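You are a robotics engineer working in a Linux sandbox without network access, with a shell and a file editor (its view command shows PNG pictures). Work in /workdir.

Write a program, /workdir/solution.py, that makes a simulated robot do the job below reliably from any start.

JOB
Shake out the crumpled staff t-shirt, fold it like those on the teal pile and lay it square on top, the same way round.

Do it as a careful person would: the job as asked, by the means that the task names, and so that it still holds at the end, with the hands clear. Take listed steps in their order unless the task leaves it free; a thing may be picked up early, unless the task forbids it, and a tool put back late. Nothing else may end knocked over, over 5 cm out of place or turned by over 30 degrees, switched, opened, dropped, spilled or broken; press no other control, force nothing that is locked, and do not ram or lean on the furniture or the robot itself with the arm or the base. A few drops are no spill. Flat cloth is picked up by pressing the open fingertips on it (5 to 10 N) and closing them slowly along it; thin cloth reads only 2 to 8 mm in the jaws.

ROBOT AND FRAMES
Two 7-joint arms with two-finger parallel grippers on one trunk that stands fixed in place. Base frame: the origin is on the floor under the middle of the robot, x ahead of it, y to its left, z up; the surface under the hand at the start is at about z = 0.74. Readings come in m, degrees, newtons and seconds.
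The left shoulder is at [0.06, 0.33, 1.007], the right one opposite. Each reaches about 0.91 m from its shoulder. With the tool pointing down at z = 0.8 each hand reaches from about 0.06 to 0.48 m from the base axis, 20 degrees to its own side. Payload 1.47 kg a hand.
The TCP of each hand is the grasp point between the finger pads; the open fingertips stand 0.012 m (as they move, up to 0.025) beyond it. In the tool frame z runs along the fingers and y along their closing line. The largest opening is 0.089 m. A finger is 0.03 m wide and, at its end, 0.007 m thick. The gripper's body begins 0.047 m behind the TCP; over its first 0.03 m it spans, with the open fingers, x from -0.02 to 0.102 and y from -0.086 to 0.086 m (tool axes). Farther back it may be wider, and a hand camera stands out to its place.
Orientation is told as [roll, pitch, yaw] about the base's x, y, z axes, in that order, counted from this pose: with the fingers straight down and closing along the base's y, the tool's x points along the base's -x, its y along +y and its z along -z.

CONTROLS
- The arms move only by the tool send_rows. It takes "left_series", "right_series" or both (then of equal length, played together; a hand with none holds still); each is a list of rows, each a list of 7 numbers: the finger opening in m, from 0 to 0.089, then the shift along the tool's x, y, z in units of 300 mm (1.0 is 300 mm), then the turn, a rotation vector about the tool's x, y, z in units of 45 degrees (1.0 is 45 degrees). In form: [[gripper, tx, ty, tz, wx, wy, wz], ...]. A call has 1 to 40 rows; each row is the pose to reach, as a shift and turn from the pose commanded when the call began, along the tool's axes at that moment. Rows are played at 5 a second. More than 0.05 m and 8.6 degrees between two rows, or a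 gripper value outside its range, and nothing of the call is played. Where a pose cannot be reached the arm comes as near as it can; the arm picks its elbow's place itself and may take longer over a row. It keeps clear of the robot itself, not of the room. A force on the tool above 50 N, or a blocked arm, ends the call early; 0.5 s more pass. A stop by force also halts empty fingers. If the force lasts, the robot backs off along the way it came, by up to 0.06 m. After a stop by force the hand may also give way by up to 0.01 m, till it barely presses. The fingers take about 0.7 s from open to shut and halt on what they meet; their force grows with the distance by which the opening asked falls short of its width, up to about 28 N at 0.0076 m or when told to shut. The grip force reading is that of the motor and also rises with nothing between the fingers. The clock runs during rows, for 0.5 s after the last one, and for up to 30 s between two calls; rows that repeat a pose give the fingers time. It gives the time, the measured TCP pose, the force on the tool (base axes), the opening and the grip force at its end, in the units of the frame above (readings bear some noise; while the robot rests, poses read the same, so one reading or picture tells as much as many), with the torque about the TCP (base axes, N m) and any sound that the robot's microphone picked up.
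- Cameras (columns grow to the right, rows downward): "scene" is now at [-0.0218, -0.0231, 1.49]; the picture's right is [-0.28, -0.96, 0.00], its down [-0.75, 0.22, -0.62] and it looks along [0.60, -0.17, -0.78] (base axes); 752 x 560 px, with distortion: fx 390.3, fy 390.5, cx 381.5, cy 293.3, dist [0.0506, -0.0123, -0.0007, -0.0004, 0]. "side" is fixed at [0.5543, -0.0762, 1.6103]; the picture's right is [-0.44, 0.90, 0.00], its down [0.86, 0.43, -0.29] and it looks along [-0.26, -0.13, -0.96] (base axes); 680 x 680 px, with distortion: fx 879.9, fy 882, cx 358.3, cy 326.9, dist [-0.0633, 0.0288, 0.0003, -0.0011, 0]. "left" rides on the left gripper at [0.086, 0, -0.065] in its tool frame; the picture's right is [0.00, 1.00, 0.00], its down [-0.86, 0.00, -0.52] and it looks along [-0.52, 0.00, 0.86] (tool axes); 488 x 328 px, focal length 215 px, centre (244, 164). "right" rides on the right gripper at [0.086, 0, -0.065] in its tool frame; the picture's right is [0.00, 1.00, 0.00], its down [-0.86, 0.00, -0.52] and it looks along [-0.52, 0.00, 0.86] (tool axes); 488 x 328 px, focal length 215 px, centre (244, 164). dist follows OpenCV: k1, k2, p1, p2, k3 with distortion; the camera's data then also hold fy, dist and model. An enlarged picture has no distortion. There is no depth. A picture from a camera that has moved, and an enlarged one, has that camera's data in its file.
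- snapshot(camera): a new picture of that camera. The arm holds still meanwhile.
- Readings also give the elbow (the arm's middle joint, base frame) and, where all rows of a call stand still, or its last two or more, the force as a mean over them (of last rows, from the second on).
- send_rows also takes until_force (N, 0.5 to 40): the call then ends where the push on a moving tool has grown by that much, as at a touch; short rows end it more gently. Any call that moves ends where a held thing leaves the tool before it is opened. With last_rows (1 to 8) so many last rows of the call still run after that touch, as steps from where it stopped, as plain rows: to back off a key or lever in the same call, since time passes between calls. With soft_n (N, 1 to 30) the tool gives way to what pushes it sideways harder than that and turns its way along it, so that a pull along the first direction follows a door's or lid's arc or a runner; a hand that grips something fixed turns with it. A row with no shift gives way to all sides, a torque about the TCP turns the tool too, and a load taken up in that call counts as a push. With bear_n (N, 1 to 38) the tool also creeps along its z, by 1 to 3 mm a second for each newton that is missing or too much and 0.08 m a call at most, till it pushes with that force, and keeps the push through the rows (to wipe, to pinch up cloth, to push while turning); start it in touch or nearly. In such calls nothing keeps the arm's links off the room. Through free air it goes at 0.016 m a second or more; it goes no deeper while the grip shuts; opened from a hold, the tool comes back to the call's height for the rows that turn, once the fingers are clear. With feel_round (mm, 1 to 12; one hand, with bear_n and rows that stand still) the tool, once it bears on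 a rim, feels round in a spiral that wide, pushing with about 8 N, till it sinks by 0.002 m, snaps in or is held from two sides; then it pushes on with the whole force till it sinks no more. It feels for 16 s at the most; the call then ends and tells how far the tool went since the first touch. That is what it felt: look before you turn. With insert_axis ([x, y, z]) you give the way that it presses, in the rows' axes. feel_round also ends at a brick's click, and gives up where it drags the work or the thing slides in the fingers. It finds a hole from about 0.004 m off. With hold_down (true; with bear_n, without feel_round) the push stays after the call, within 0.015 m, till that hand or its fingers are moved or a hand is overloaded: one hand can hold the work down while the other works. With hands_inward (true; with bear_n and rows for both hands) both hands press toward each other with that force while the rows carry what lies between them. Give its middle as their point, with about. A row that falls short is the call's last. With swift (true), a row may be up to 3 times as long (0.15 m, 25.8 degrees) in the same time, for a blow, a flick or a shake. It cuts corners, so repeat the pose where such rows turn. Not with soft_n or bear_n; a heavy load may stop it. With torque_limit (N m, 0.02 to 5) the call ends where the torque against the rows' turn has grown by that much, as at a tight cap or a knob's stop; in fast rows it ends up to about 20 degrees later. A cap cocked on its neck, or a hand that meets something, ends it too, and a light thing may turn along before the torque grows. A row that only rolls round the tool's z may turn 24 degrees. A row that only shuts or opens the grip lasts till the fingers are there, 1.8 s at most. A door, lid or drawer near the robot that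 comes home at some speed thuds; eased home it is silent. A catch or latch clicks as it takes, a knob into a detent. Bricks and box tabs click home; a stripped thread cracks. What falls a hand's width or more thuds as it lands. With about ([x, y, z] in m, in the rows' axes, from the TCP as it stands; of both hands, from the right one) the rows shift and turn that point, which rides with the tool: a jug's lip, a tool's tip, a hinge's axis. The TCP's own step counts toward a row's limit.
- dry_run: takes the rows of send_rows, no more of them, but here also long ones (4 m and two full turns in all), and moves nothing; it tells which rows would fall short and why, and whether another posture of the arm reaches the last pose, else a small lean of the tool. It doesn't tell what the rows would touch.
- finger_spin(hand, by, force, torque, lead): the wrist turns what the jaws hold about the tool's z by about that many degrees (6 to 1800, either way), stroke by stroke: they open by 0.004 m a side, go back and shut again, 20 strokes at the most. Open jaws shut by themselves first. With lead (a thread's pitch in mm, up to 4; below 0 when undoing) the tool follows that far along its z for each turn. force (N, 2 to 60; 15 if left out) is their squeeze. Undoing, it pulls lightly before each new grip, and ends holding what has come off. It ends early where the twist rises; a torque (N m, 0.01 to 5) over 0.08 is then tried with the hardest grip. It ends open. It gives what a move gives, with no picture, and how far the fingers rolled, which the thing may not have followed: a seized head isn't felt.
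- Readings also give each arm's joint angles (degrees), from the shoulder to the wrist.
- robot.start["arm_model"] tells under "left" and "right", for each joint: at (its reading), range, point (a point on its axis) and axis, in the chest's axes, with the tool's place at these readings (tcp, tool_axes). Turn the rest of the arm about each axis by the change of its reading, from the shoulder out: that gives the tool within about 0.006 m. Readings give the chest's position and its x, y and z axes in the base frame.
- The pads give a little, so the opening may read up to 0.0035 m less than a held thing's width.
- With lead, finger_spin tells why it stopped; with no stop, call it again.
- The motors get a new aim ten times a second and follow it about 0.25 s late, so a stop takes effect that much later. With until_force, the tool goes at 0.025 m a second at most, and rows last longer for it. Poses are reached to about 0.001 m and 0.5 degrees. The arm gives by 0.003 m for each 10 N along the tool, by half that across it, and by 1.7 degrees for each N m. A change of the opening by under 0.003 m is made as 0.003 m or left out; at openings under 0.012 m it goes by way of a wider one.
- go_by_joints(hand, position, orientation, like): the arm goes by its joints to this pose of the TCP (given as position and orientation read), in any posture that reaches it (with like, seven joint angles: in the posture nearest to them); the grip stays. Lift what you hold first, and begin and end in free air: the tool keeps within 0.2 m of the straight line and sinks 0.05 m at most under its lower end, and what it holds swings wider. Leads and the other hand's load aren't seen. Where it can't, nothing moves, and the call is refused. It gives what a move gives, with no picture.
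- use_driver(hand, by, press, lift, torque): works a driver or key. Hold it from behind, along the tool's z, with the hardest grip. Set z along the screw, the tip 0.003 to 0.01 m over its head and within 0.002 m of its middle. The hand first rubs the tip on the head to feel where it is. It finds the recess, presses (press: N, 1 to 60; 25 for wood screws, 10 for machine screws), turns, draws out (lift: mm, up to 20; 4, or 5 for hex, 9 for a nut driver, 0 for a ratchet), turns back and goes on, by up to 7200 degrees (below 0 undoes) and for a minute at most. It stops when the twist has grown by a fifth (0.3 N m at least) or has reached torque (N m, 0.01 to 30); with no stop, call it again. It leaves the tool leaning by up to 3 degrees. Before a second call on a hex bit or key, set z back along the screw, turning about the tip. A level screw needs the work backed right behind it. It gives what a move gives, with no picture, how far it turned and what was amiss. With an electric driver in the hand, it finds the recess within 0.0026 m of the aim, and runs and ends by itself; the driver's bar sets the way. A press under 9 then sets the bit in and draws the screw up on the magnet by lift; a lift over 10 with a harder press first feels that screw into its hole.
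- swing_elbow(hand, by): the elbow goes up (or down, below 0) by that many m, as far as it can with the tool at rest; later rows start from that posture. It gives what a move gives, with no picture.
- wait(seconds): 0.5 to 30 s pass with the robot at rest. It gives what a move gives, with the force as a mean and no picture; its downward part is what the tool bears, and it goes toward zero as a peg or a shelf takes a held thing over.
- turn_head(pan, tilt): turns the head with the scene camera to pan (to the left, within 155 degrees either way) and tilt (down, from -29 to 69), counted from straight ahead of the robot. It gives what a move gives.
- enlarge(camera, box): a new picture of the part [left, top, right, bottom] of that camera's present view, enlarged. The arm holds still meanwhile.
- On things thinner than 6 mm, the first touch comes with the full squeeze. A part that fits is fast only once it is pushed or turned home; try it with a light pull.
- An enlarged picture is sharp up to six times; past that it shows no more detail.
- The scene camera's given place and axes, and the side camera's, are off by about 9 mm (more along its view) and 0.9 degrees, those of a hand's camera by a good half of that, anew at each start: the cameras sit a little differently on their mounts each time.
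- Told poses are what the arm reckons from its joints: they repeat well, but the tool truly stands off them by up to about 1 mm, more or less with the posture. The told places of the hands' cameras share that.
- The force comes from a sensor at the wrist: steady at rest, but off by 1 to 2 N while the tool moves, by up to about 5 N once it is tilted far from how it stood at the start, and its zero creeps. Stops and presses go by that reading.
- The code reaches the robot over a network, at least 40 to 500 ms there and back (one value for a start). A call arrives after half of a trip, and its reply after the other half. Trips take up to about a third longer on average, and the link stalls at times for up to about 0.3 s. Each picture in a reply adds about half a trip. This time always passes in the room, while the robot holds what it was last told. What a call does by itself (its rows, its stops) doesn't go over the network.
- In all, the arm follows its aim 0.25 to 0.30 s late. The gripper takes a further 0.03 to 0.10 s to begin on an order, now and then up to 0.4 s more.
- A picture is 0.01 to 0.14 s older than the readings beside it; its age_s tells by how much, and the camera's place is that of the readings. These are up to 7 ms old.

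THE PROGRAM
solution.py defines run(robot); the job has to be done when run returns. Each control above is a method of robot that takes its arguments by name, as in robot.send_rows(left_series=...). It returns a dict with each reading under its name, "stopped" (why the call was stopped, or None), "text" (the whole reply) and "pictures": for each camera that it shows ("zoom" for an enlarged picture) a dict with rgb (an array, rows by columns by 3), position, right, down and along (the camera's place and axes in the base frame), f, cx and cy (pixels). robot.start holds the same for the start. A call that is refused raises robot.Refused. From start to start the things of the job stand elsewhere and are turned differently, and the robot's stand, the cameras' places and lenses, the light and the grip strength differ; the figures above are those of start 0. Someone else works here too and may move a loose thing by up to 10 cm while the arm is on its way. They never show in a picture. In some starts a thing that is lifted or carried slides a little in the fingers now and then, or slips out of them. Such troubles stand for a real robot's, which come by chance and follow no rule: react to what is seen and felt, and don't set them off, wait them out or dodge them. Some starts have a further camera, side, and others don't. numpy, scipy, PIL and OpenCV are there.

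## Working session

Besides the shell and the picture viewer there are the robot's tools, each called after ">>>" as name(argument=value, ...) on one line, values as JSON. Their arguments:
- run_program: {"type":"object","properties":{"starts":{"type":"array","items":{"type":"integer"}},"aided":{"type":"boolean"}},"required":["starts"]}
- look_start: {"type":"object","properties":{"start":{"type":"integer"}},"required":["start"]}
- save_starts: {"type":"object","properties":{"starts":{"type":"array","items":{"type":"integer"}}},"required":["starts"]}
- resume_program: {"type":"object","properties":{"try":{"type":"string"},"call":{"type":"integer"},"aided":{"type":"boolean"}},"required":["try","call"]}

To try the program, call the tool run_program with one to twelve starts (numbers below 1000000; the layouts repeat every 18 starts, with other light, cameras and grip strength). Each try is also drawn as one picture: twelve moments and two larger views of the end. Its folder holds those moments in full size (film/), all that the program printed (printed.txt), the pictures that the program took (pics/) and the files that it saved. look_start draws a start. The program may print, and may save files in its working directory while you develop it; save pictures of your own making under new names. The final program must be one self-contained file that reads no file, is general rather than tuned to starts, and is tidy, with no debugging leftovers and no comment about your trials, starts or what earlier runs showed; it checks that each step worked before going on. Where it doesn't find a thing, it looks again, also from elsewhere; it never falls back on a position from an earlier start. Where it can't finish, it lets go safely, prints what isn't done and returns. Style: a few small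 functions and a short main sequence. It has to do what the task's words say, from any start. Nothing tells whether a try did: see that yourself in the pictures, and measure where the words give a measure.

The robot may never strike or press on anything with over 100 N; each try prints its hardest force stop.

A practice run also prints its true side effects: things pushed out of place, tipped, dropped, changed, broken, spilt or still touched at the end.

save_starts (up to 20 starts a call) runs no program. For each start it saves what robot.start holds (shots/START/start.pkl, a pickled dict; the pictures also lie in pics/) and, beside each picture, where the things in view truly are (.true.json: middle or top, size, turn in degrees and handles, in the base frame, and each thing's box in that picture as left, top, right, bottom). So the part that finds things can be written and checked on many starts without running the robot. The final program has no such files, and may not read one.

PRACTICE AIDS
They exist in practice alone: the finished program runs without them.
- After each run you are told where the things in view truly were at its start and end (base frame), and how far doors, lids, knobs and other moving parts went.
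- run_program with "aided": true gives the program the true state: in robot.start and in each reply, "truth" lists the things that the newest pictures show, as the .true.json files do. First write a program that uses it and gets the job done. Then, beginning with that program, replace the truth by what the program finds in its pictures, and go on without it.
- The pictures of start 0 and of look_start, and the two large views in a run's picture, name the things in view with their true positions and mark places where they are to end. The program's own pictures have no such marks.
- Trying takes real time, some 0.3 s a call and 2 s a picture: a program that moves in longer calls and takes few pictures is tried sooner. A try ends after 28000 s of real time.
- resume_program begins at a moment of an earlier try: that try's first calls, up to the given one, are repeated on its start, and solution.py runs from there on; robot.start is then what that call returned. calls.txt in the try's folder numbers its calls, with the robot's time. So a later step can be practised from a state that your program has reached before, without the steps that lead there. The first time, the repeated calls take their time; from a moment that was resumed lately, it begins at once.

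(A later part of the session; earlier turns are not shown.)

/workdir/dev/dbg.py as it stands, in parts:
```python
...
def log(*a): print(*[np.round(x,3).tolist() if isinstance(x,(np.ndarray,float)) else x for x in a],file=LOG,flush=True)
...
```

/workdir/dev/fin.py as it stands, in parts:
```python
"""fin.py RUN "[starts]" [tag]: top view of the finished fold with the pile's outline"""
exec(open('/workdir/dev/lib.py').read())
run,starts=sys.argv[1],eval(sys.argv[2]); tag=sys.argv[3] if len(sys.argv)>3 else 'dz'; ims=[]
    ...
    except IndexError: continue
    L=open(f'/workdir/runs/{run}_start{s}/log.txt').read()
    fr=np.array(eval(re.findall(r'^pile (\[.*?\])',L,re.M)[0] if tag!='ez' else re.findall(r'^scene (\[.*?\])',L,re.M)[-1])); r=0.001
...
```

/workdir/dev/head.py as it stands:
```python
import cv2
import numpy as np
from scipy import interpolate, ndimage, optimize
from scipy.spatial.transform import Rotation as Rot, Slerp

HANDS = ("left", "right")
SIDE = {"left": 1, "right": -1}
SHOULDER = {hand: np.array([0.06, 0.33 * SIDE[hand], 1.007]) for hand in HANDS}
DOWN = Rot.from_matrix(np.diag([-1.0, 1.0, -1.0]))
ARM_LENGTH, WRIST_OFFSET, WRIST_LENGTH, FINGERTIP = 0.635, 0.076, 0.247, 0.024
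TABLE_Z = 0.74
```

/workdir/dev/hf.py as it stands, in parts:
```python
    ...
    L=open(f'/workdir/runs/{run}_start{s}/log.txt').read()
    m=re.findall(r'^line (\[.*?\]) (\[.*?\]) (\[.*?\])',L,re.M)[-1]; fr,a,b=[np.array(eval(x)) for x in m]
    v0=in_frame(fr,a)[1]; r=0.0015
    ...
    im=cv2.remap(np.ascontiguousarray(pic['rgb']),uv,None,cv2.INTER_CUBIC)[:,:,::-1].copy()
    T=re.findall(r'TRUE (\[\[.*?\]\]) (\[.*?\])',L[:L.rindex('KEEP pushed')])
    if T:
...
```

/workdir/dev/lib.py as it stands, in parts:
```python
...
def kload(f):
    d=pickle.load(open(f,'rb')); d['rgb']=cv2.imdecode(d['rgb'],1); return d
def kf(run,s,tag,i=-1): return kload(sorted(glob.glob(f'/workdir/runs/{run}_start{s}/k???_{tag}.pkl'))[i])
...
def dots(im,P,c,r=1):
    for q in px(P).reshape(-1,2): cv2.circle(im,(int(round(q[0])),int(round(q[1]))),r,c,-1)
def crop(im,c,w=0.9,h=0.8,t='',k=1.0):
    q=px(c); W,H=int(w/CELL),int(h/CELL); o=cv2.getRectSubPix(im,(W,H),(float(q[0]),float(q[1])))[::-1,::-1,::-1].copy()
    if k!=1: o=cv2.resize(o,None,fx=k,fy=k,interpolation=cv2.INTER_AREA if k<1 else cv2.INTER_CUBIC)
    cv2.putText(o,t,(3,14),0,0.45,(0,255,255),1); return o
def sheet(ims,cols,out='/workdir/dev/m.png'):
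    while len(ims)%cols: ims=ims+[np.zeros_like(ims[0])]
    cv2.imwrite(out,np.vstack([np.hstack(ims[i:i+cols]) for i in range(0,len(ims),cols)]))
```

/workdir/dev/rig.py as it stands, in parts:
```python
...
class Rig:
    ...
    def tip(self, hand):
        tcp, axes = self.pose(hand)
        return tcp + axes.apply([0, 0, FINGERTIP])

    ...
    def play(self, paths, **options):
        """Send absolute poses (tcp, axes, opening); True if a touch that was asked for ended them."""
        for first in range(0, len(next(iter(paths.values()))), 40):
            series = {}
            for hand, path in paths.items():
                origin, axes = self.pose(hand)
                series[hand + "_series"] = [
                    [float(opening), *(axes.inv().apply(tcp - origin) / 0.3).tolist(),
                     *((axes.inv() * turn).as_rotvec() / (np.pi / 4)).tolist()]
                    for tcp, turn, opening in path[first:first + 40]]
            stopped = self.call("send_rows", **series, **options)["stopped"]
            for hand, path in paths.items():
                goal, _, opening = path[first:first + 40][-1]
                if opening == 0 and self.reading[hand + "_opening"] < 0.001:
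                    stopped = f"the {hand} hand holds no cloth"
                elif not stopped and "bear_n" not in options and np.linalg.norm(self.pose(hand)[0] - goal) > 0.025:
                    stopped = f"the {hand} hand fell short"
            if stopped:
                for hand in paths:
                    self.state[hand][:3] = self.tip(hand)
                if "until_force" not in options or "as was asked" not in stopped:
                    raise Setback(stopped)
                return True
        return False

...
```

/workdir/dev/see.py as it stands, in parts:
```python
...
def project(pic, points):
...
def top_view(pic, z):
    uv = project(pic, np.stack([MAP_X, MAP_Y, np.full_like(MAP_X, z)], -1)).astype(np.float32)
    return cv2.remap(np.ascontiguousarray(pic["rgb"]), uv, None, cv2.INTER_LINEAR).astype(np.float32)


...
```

View /workdir/dev/m.png

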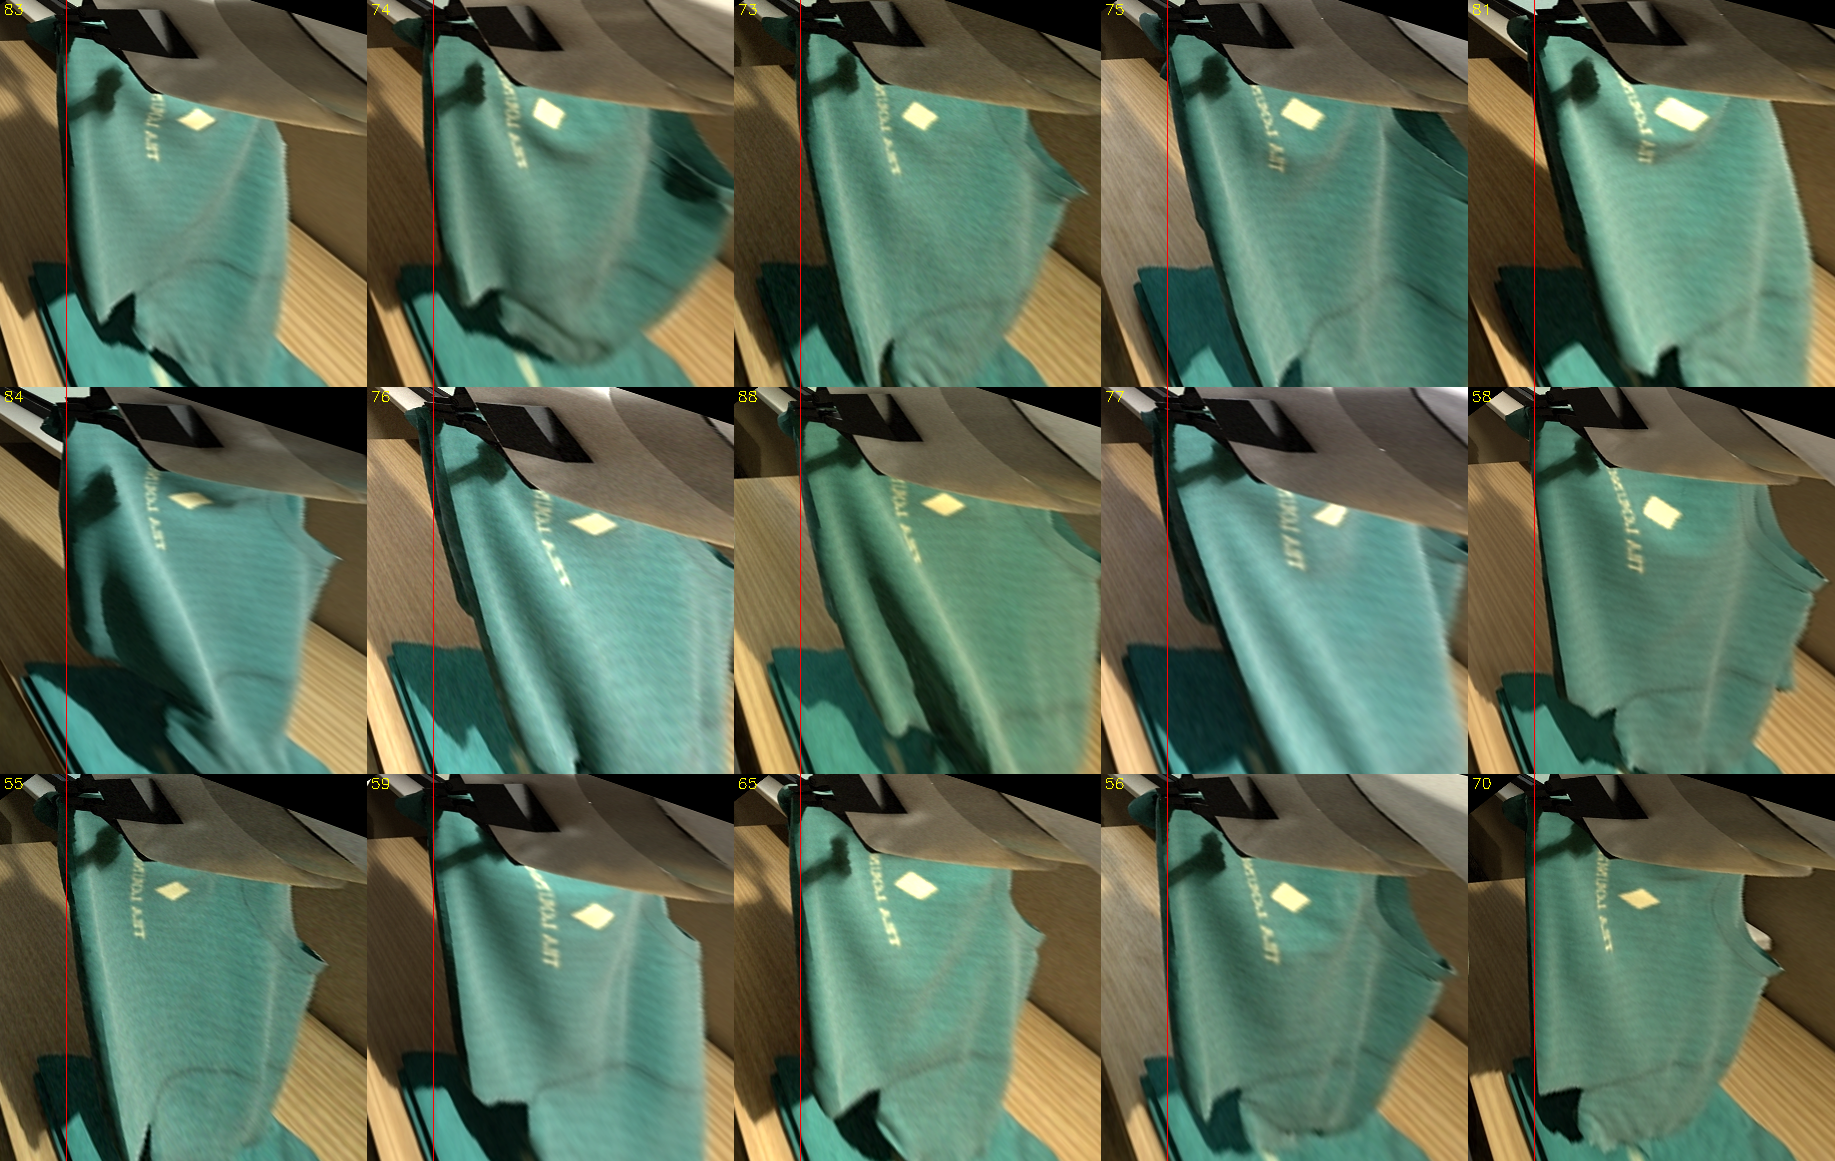

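```bash
cd /workdir && python3 - <<'EOF'
exec(open('/workdir/dev/lib.py').read())
ims=[];rows=[]
for run,ss in (('014',[83,74,73,75,81,84,76,88,77,80]),('013',[58,55,59,65,56,70,63,62,66,57,67])):
  for s in ss:
    L=open(f'/workdir/runs/{run}_start{s}/log.txt').read()
    C=np.array(eval(re.findall(r' C (\[\[.*?\]\])',L[:L.index('KEEP pushed')])[-1]))[:,:2]
    m=re.findall(r'^line (\[.*?\]) (\[.*?\]) (\[.*?\])',L,re.M)[0]; fr,a,b=[np.array(eval(x)) for x in m]
    ls=[l for l in L[L.index('\naside'):].split('\n') if 'send_rows' in l]
    g=re.findall(r'\| l (\[.*?\]) F(\[.*?\]) o([\d.]+) \| r (\[.*?\]) F(\[.*?\]) o([\d.]+)',ls[2])[0]; tip=np.array(eval(g[0])); o2=re.findall(r' o([\d.]+)',ls[5])
    n=C[np.argsort(C[:,0])[:2]]; xe=np.interp(tip[1],np.sort(n[:,1]),n[np.argsort(n[:,1]),0])
    dt=float(ls[2].split()[2])-float(ls[1].split()[2])
    Cd=np.array(eval(re.findall(r' C (\[\[.*?\]\])',L[:L.index('KEEP done')])[-1]))[:,:2]; e=np.linalg.norm(Cd-np.roll(Cd,1,0),axis=1)
    rows.append((float(o2[0]),s,'seen inset %.3f true %.3f'%(tip[0]-a[0],tip[0]-xe),g[1],g[2],'dt %.1f'%dt,'size',np.round(sorted(e[:2]),3)))
    p=kf(run,s,'pushed',0); r=0.0005; x,y=np.meshgrid(np.arange(0.06,-0.04,-r),np.arange(0.11,-0.11,-r),indexing='ij')
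    uv=project(p,np.stack([x+tip[0],y+tip[1],0*x+0.746],-1)).astype(np.float32); im=cv2.remap(np.ascontiguousarray(p['rgb']),uv,None,cv2.INTER_CUBIC)[:,:,::-1].copy()
    cv2.rectangle(im,(220-40,120-30),(220+40,120+30),(0,0,255),1); cv2.putText(im,f'{s} {g[2]} {o2[0]}',(3,14),0,0.5,(0,255,255),1); ims.append((float(o2[0]),im))
for r in sorted(rows,key=lambda r:r[0]): print(*r)
sheet([i for _,i in sorted(ims,key=lambda r:r[0])],4)
EOF
```

```text
0.0023 84 seen inset 0.012 true 0.012 [0.7, 0.8, 7.1] 0.0023 dt 3.5 size [0.278 0.318]
0.0023 77 seen inset 0.011 true 0.018 [0.3, 0.3, 7.0] 0.0023 dt 3.3 size [0.293 0.306]
0.0024 76 seen inset 0.012 true 0.006 [0.0, 0.8, 6.8] 0.0024 dt 3.3 size [0.276 0.317]
0.0024 88 seen inset 0.011 true 0.011 [-0.1, 1.3, 6.6] 0.0024 dt 3.2 size [0.244 0.32 ]
0.0024 67 seen inset 0.011 true 0.009 [0.0, 2.0, 7.1] 0.0024 dt 3.2 size [0.279 0.31 ]
0.0025 63 seen inset 0.011 true 0.012 [0.5, 1.4, 6.6] 0.0025 dt 3.2 size [0.298 0.32 ]
0.0026 74 seen inset 0.011 true 0.005 [-0.6, 0.2, 6.0] 0.0043 dt 3.7 size [0.279 0.315]
0.0028 58 seen inset 0.011 true 0.009 [0.2, 0.8, 5.5] 0.0028 dt 3.3 size [0.307 0.308]
0.0029 75 seen inset 0.011 true 0.013 [-0.3, 1.4, 9.9] 0.0072 dt 3.3 size [0.288 0.31 ]
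0.0033 80 seen inset 0.012 true -0.002 [0.9, -0.2, 6.4] 0.0053 dt 3.3 size [0.289 0.324]
0.0035 81 seen inset 0.011 true 0.006 [-0.3, 0.4, 5.9] 0.0035 dt 3.4 size [0.299 0.299]
0.0036 65 seen inset 0.011 true 0.015 [-0.4, 0.0, 7.4] 0.004 dt 3.4 size [0.266 0.299]
0.0037 73 seen inset 0.010 true 0.012 [0.2, 0.2, 6.0] 0.0037 dt 3.8 size [0.262 0.32 ]
0.0039 70 seen inset 0.011 true 0.013 [-0.3, 0.4, 6.2] 0.0045 dt 3.4 size [0.26  0.302]
0.004 66 seen inset 0.012 true 0.011 [-0.2, 0.5, 7.1] 0.008 dt 3.3 size [0.289 0.292]
0.004 57 seen inset 0.012 true 0.012 [0.4, 0.2, 7.2] 0.0051 dt 3.5 size [0.294 0.304]
0.0041 59 seen inset 0.012 true 0.009 [0.0, 0.6, 7.1] 0.0068 dt 3.3 size [0.29  0.295]
0.0043 56 seen inset 0.012 true 0.014 [0.9, 0.2, 8.2] 0.0056 dt 3.2 size [0.285 0.295]
0.0047 83 seen inset 0.011 true 0.011 [0.3, -0.1, 6.9] 0.0077 dt 3.6 size [0.286 0.307]
0.0048 62 seen inset 0.011 true 0.008 [-0.2, 0.1, 6.8] 0.0052 dt 3.5 size [0.268 0.302]
0.0052 55 seen inset 0.011 true 0.013 [1.4, 0.8, 7.9] 0.0065 dt 3.3 size [0.264 0.308]
```

View /workdir/dev/m.png

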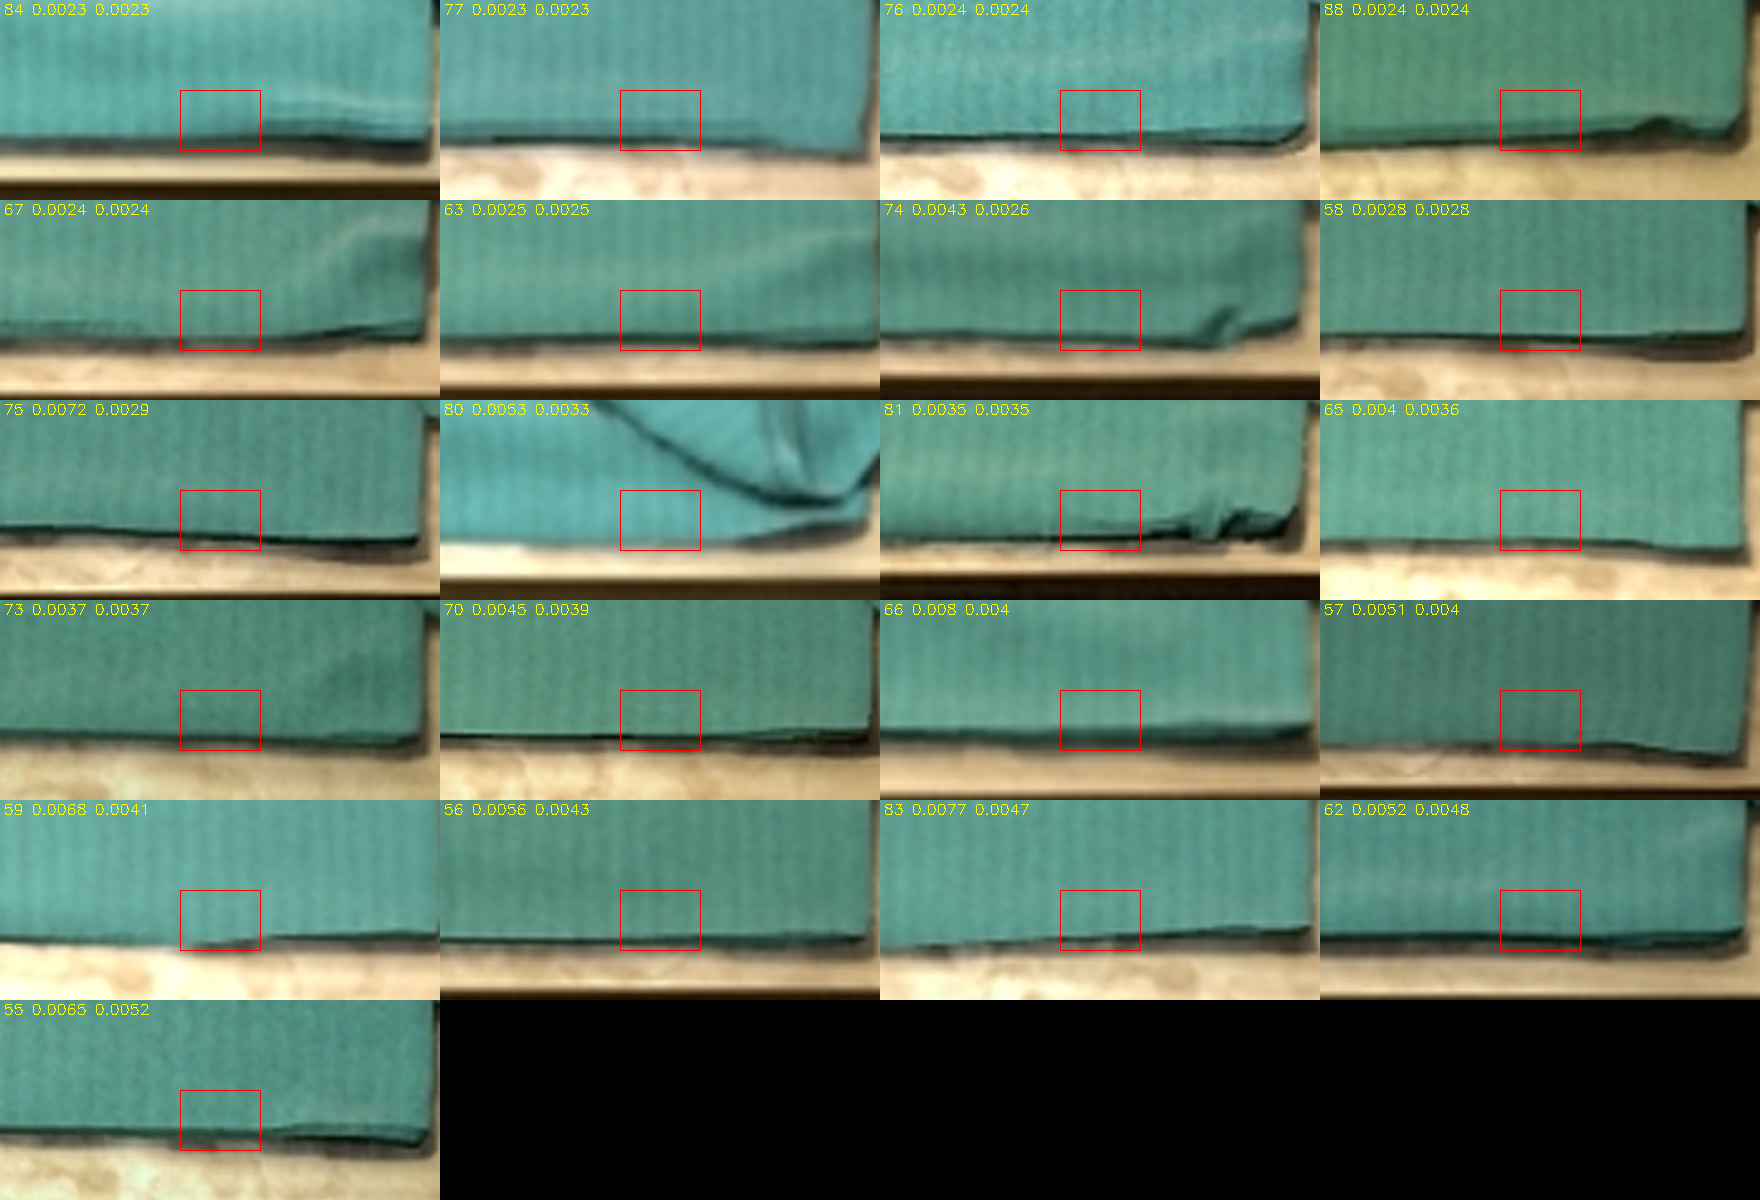

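```bash
cd /workdir && cat shots/5/pics/000_scene.true.json | head -c 2500; echo; for s in 83 73 74; do grep -B1 "KEEP done\|KEEP pushed" runs/014_start$s/log.txt | grep -v KEEP| head -0; grep "TRUE\|KEEP done\|KEEP pushed\|^pile" runs/014_start$s/log.txt | grep -B1 "KEEP\|^pile" | cut -c1-400; done
```

```text
{"time_s": 0.0, "things": [{"name": "teal staff t-shirt", "centre": [0.495, 0.028, 0.782], "corners": [[0.623, 0.014, 0.751], [0.448, 0.172, 0.748], [0.38, 0.136, 0.747], [0.443, -0.092, 0.763]], "top_z": 0.869, "own_corners": [[0.47, 0.086, 0.742], [0.404, 0.037, 0.741], [0.528, -0.036, 0.741], [0.401, 0.15, 0.741]], "lies_open": 0.13, "neck": [0.522, 0.031, 0.748], "box": [346, 259, 454, 353]}, {"name": "folded teal t-shirt", "centre": [0.425, -0.424, 0.769], "size": [0.286, 0.372, 0.02], "yaw": -89.0, "tilt": 0, "foot_top_z": [0.76, 0.779], "box": [531, 283, 711, 437]}, {"name": "folded teal t-shirt", "centre": [0.431, -0.432, 0.749], "size": [0.286, 0.372, 0.02], "yaw": -91.0, "tilt": 0, "foot_top_z": [0.736, 0.762], "box": [537, 328, 704, 446]}]}
   TRUE [[0.574, 0.487, 0.754], [0.559, 0.016, 0.752], [0.451, 0.008, 0.741], [0.444, 0.504, 0.737]] [0.601, 0.262, 0.742] 0.5 0.771 C [[0.57, 0.024, 0.751], [0.574, 0.487, 0.754], [0.257, 0.497, 0.757], [0.265, 0.018, 0.76]] [0.421, 0.258, 0.744]
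KEEP pushed
pile [0.435, -0.179, 181.343]
--
   TRUE [[0.493, -0.216, 0.789], [0.543, -0.214, 0.786], [0.479, -0.123, 0.794], [0.481, -0.222, 0.78]] [0.596, -0.173, 0.781] 0.28 0.82 C [[0.577, -0.314, 0.792], [0.583, -0.028, 0.79], [0.257, -0.059, 0.801], [0.27, -0.317, 0.793]] [0.413, -0.174, 0.794]
KEEP done
   TRUE [[0.576, 0.503, 0.742], [0.581, 0.043, 0.742], [0.433, 0.007, 0.741], [0.491, 0.519, 0.744]] [0.603, 0.255, 0.746] 0.51 0.772 C [[0.583, 0.032, 0.744], [0.576, 0.503, 0.742], [0.26, 0.492, 0.757], [0.271, 0.019, 0.756]] [0.425, 0.257, 0.747]
KEEP pushed
pile [0.421, -0.184, 181.79]
--
   TRUE [[0.512, -0.22, 0.785], [0.53, -0.238, 0.787], [0.44, -0.121, 0.793], [0.474, -0.237, 0.78]] [0.591, -0.181, 0.785] 0.28 0.826 C [[0.591, -0.298, 0.793], [0.58, -0.036, 0.796], [0.253, -0.072, 0.795], [0.272, -0.316, 0.802]] [0.409, -0.177, 0.795]
KEEP done
   TRUE [[0.577, 0.481, 0.742], [0.561, 0.104, 0.741], [0.451, 0.005, 0.742], [0.448, 0.507, 0.652]] [0.594, 0.238, 0.746] 0.5 0.768 C [[0.483, -0.049, 0.744], [0.578, 0.482, 0.754], [0.258, 0.485, 0.752], [0.269, 0.006, 0.741]] [0.417, 0.244, 0.744]
KEEP pushed
pile [0.458, -0.194, 180.895]
--
   TRUE [[0.517, -0.193, 0.795], [0.569, -0.234, 0.781], [0.482, -0.141, 0.795], [0.514, -0.23, 0.781]] [0.613, -0.201, 0.784] 0.28 0.822 C [[0.6, -0.322, 0.783], [0.6, -0.043, 0.799], [0.289, -0.062, 0.794], [0.285, -0.316, 0.799]] [0.435, -0.184, 0.794]
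KEEP done
```

```bash
cd /workdir && cat > dev/lays.py <<'EOF'
"""lays.py RUN starts: every take/lay picture with true corners (hem red, cuffs blue, neck yellow) and the pinch points that follow (white L, magenta R)"""
exec(open('/workdir/dev/lib.py').read())
run,starts=sys.argv[1],eval(sys.argv[2]); tags=(sys.argv[3] if len(sys.argv)>3 else 'take').split(','); k=float(sys.argv[4]) if len(sys.argv)>4 else 0.62; ims=[]
for s in starts:
    L=open(f'/workdir/runs/{run}_start{s}/log.txt').read().split('\n'); sc=[l for l in L if l.startswith('scene')][0]; py=eval(re.findall(r'\[.*?\]',sc)[0])
    for f in sorted(glob.glob(f'/workdir/runs/{run}_start{s}/k???_*.pkl')):
        n,tag=f.split('/')[-1][1:-4].split('_')
        if tag not in tags: continue
        i=[j for j,l in enumerate(L) if l.startswith(f'{int(n)} snapshot')][0]; im=top_view(kload(f),0.744).astype(np.uint8)
        T=re.findall(r'TRUE (\[\[.*?\]\]) (\[.*?\])',' '.join(L[i:i+4]))
        if T:
            c=np.array(eval(T[0][0]))[:,:2]; dots(im,c[:1],(255,0,0),5); dots(im,c[1:2],(255,140,0),5); dots(im,c[2:3],(0,0,255),5); dots(im,c[3:],(0,200,255),5); dots(im,np.array(eval(T[0][1]))[:2],(255,255,0),5)
        if tag=='take':
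            for l in L[i+1:i+16]:
                if 'snapshot' in l: break
                m=re.findall(r'\| ([lr]) (\[.*?\]) F(\[.*?\]) o([\d.]+)',l); hit=[x for x in m if eval(x[1])[2]<0.77 and float(x[3])<0.02]
                if hit:
                    for x in hit: dots(im,np.array(eval(x[1]))[:2],(255,255,255) if x[0]=='l' else (255,0,255),3)
                    break
        ims.append(crop(im,np.array([py[0]+0.13,py[1]+0.55]),1.1,0.8,f'{s} {int(n)} {tag}',k))
sheet(ims,int(1800/(550*k)))
EOF
python3 dev/lays.py 014 "[85,78,73,83,75]" take,exc 0.6; grep -n "SETBACK the right" -B8 runs/014_start78/log.txt | cut -c1-170; grep -n "missed the left" -B5 runs/014_start78/log.txt | cut -c1-330 | head -14
```

```text
50-33 snapshot 102.8 r2 | l [0.221, 0.599, 1.08] F[0.0, -0.1, -0.2] o0.0508 | r [0.222, -0.601, 1.08] F[0.4, -0.4, 0.4] o0.0503 
51-   TRUE [[0.411, 0.62, 0.742], [0.333, 0.158, 0.748], [0.825, -0.011, 0.755], [0.804, 0.682, 0.749]] [0.713, 0.328, 0.746] 0.74 0.768 C [[0.838, 0.675, 0.755], [0.408,
52-KEEP lay
53-hem [1.047, 0.303, 171.803] 0.005 0.413
54-34 send_rows 109.9 r8 | l [0.72, 0.572, 0.873] F[-0.1, -0.3, -0.2] o0.0388 | r [0.655, 0.138, 0.874] F[0.2, 0.0, 0.4] o0.0411 
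55-untwist refused right
56-35 send_rows 112.7 r12 | l [0.721, 0.573, 0.754] F[0.1, -0.4, -0.2] o0.0388 | r [0.659, 0.136, 0.752] F[0.3, -0.3, 0.0] o0.0411 
57-36 send_rows 117.4 r55 | l [0.722, 0.574, 0.743] F[-1.1, -0.8, 7.0] o0.0044 | r [0.661, 0.138, 0.744] F[-1.0, -1.1, 7.1] o0.0 
58:SETBACK the right hand holds no cloth
103-66 send_rows 231.2 r8 | l [0.813, 0.641, 0.869] F[-1.3, -1.0, -0.1] o0.0508 | r [0.871, 0.072, 0.877] F[0.2, 0.1, -0.1] o0.0512 
104-   !! right hand out of reach, approached as far as the arm can: row 23 (row 23: the arm is stretched; short by 0.013 m and 1.0 degrees) [-20.0, 55.1, -4.4, 58.3, 4.9, 37.3, -2.2] [-145.0, -84.2, 136.2, 22.8, 55.9, 29.0, -14.1]
105-untwist refused right
106-67 send_rows 233.0 r3 | l [0.814, 0.642, 0.854] F[-1.4, -1.1, 0.3] o0.0508 | r [0.871, 0.072, 0.876] F[0.5, 0.0, 0.0] o0.0512 
107-   !! right hand out of reach, approached as far as the arm can: row 1 (row 1: the arm is stretched; short by 0.025 m and 1.0 degrees) [-20.2, 56.1, -4.0, 59.3, 5.1, 34.7, -2.4] [-145.0, -84.4, 136.3, 22.7, 56.0, 28.7, -14.2]
108:missed the left hand fell short
--
114-71 send_rows 247.8 r7 | l [0.813, 0.632, 0.872] F[-1.4, -1.3, -0.1] o0.0508 | r [0.866, 0.081, 0.875] F[0.7, -0.2, -0.1] o0.0512 
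115-   !! right hand out of reach, approached as far as the arm can: row 23 (row 23: the arm is stretched; short by 0.009 m and 1.0 degrees) [-18.9, 53.5, -5.1, 61.0, 6.2, 35.8, -2.9] [-144.1, -84.5, 135.0, 22.7, 57.4, 29.2, -14.0]
116-untwist refused right
117-72 send_rows 249.7 r3 | l [0.813, 0.632, 0.837] F[-0.8, -0.9, 0.4] o0.0508 | r [0.866, 0.082, 0.873] F[0.4, -0.1, -0.2] o0.0512 
118-   !! right hand out of reach, approached as far as the arm can: row 1 (row 1: the arm is stretched; short by 0.036 m and 2.0 degrees) [-19.0, 56.0, -4.8, 62.4, 6.5, 31.8, -3.2] [-145.1, -85.6, 135.7, 20.6, 55.9, 29.1, -13.0]
119:missed the left hand fell short
--
```

View /workdir/dev/m.png

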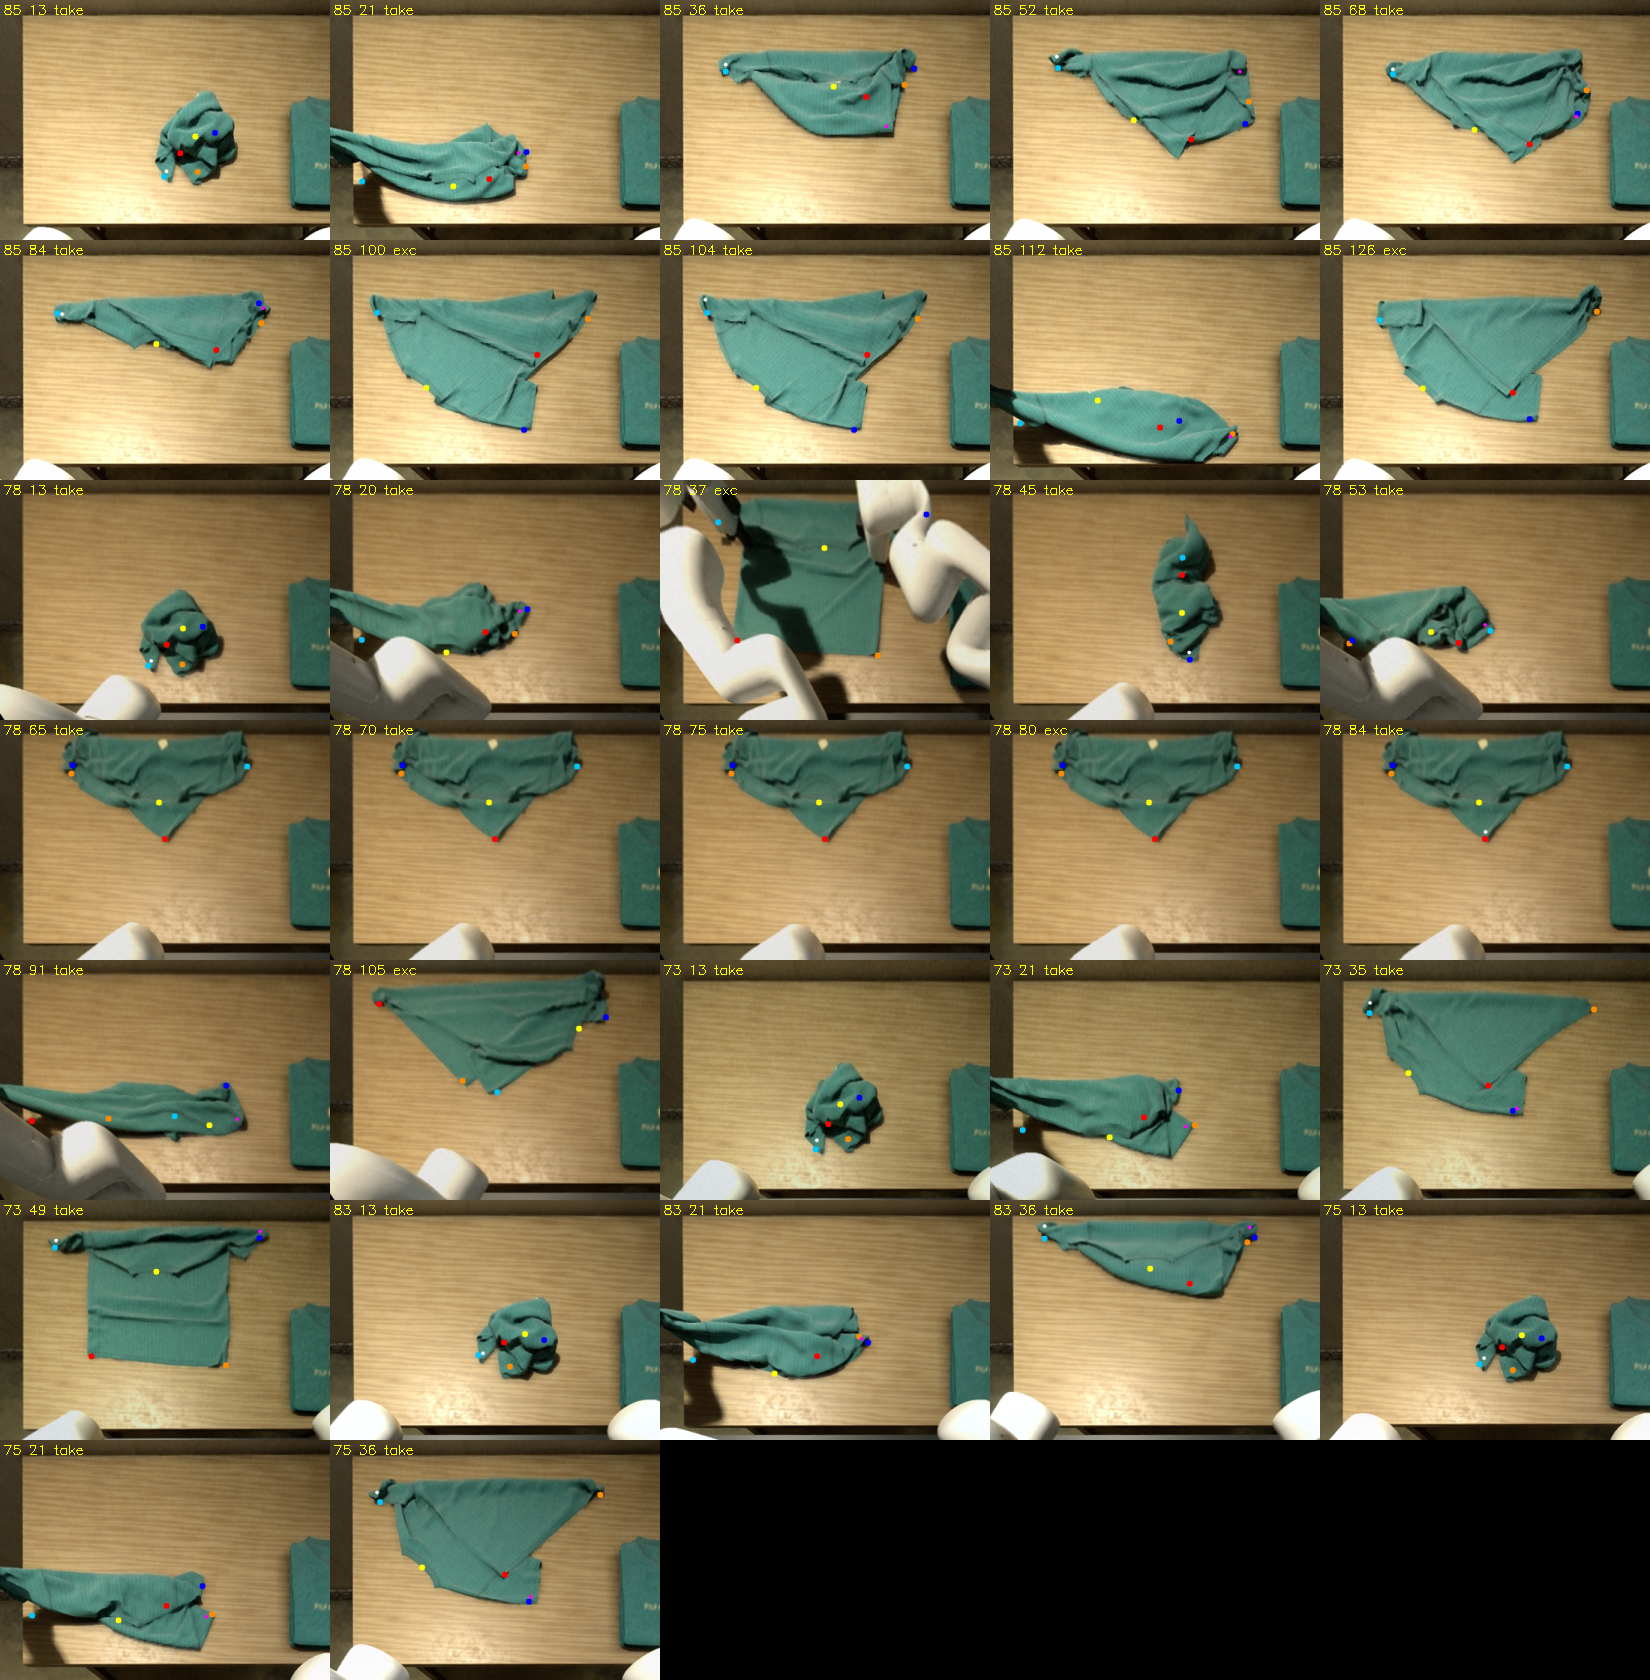

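```bash
cd /workdir && python3 dev/lays.py 014 "[80,76,88,77,84,74]" lay,half,take,cleared,exc 0.5; grep -n "go_by_joints" runs/014_start78/calls.txt | cut -c1-330 | head -12; sed -n '30,36p' runs/014_start78/calls.txt | cut -c1-250; ls runs/014_start78
```

```text
1:1 4.5 s go_by_joints
2:2 8.0 s go_by_joints
22:22 61.4 s go_by_joints
32:32 102.8 s go_by_joints
47:47 152.6 s go_by_joints
93:93 319.5 s go_by_joints
103:103 357.0 s go_by_joints
104:104 360.0 s go_by_joints
30 92.7 s send_rows
31 99.6 s send_rows
32 102.8 s go_by_joints
33 103.2 s snapshot
34 109.9 s send_rows
35 112.7 s send_rows
36 117.4 s send_rows
calls.txt
film
film.png
k012_scene.pkl
k013_take.pkl
k020_take.pkl
k033_lay.pkl
k037_exc.pkl
k045_take.pkl
k053_take.pkl
k064_lay.pkl
k065_take.pkl
k070_take.pkl
k075_take.pkl
k080_exc.pkl
k084_take.pkl
k091_take.pkl
k105_exc.pkl
log.txt
pics
printed.txt
solution.py
```

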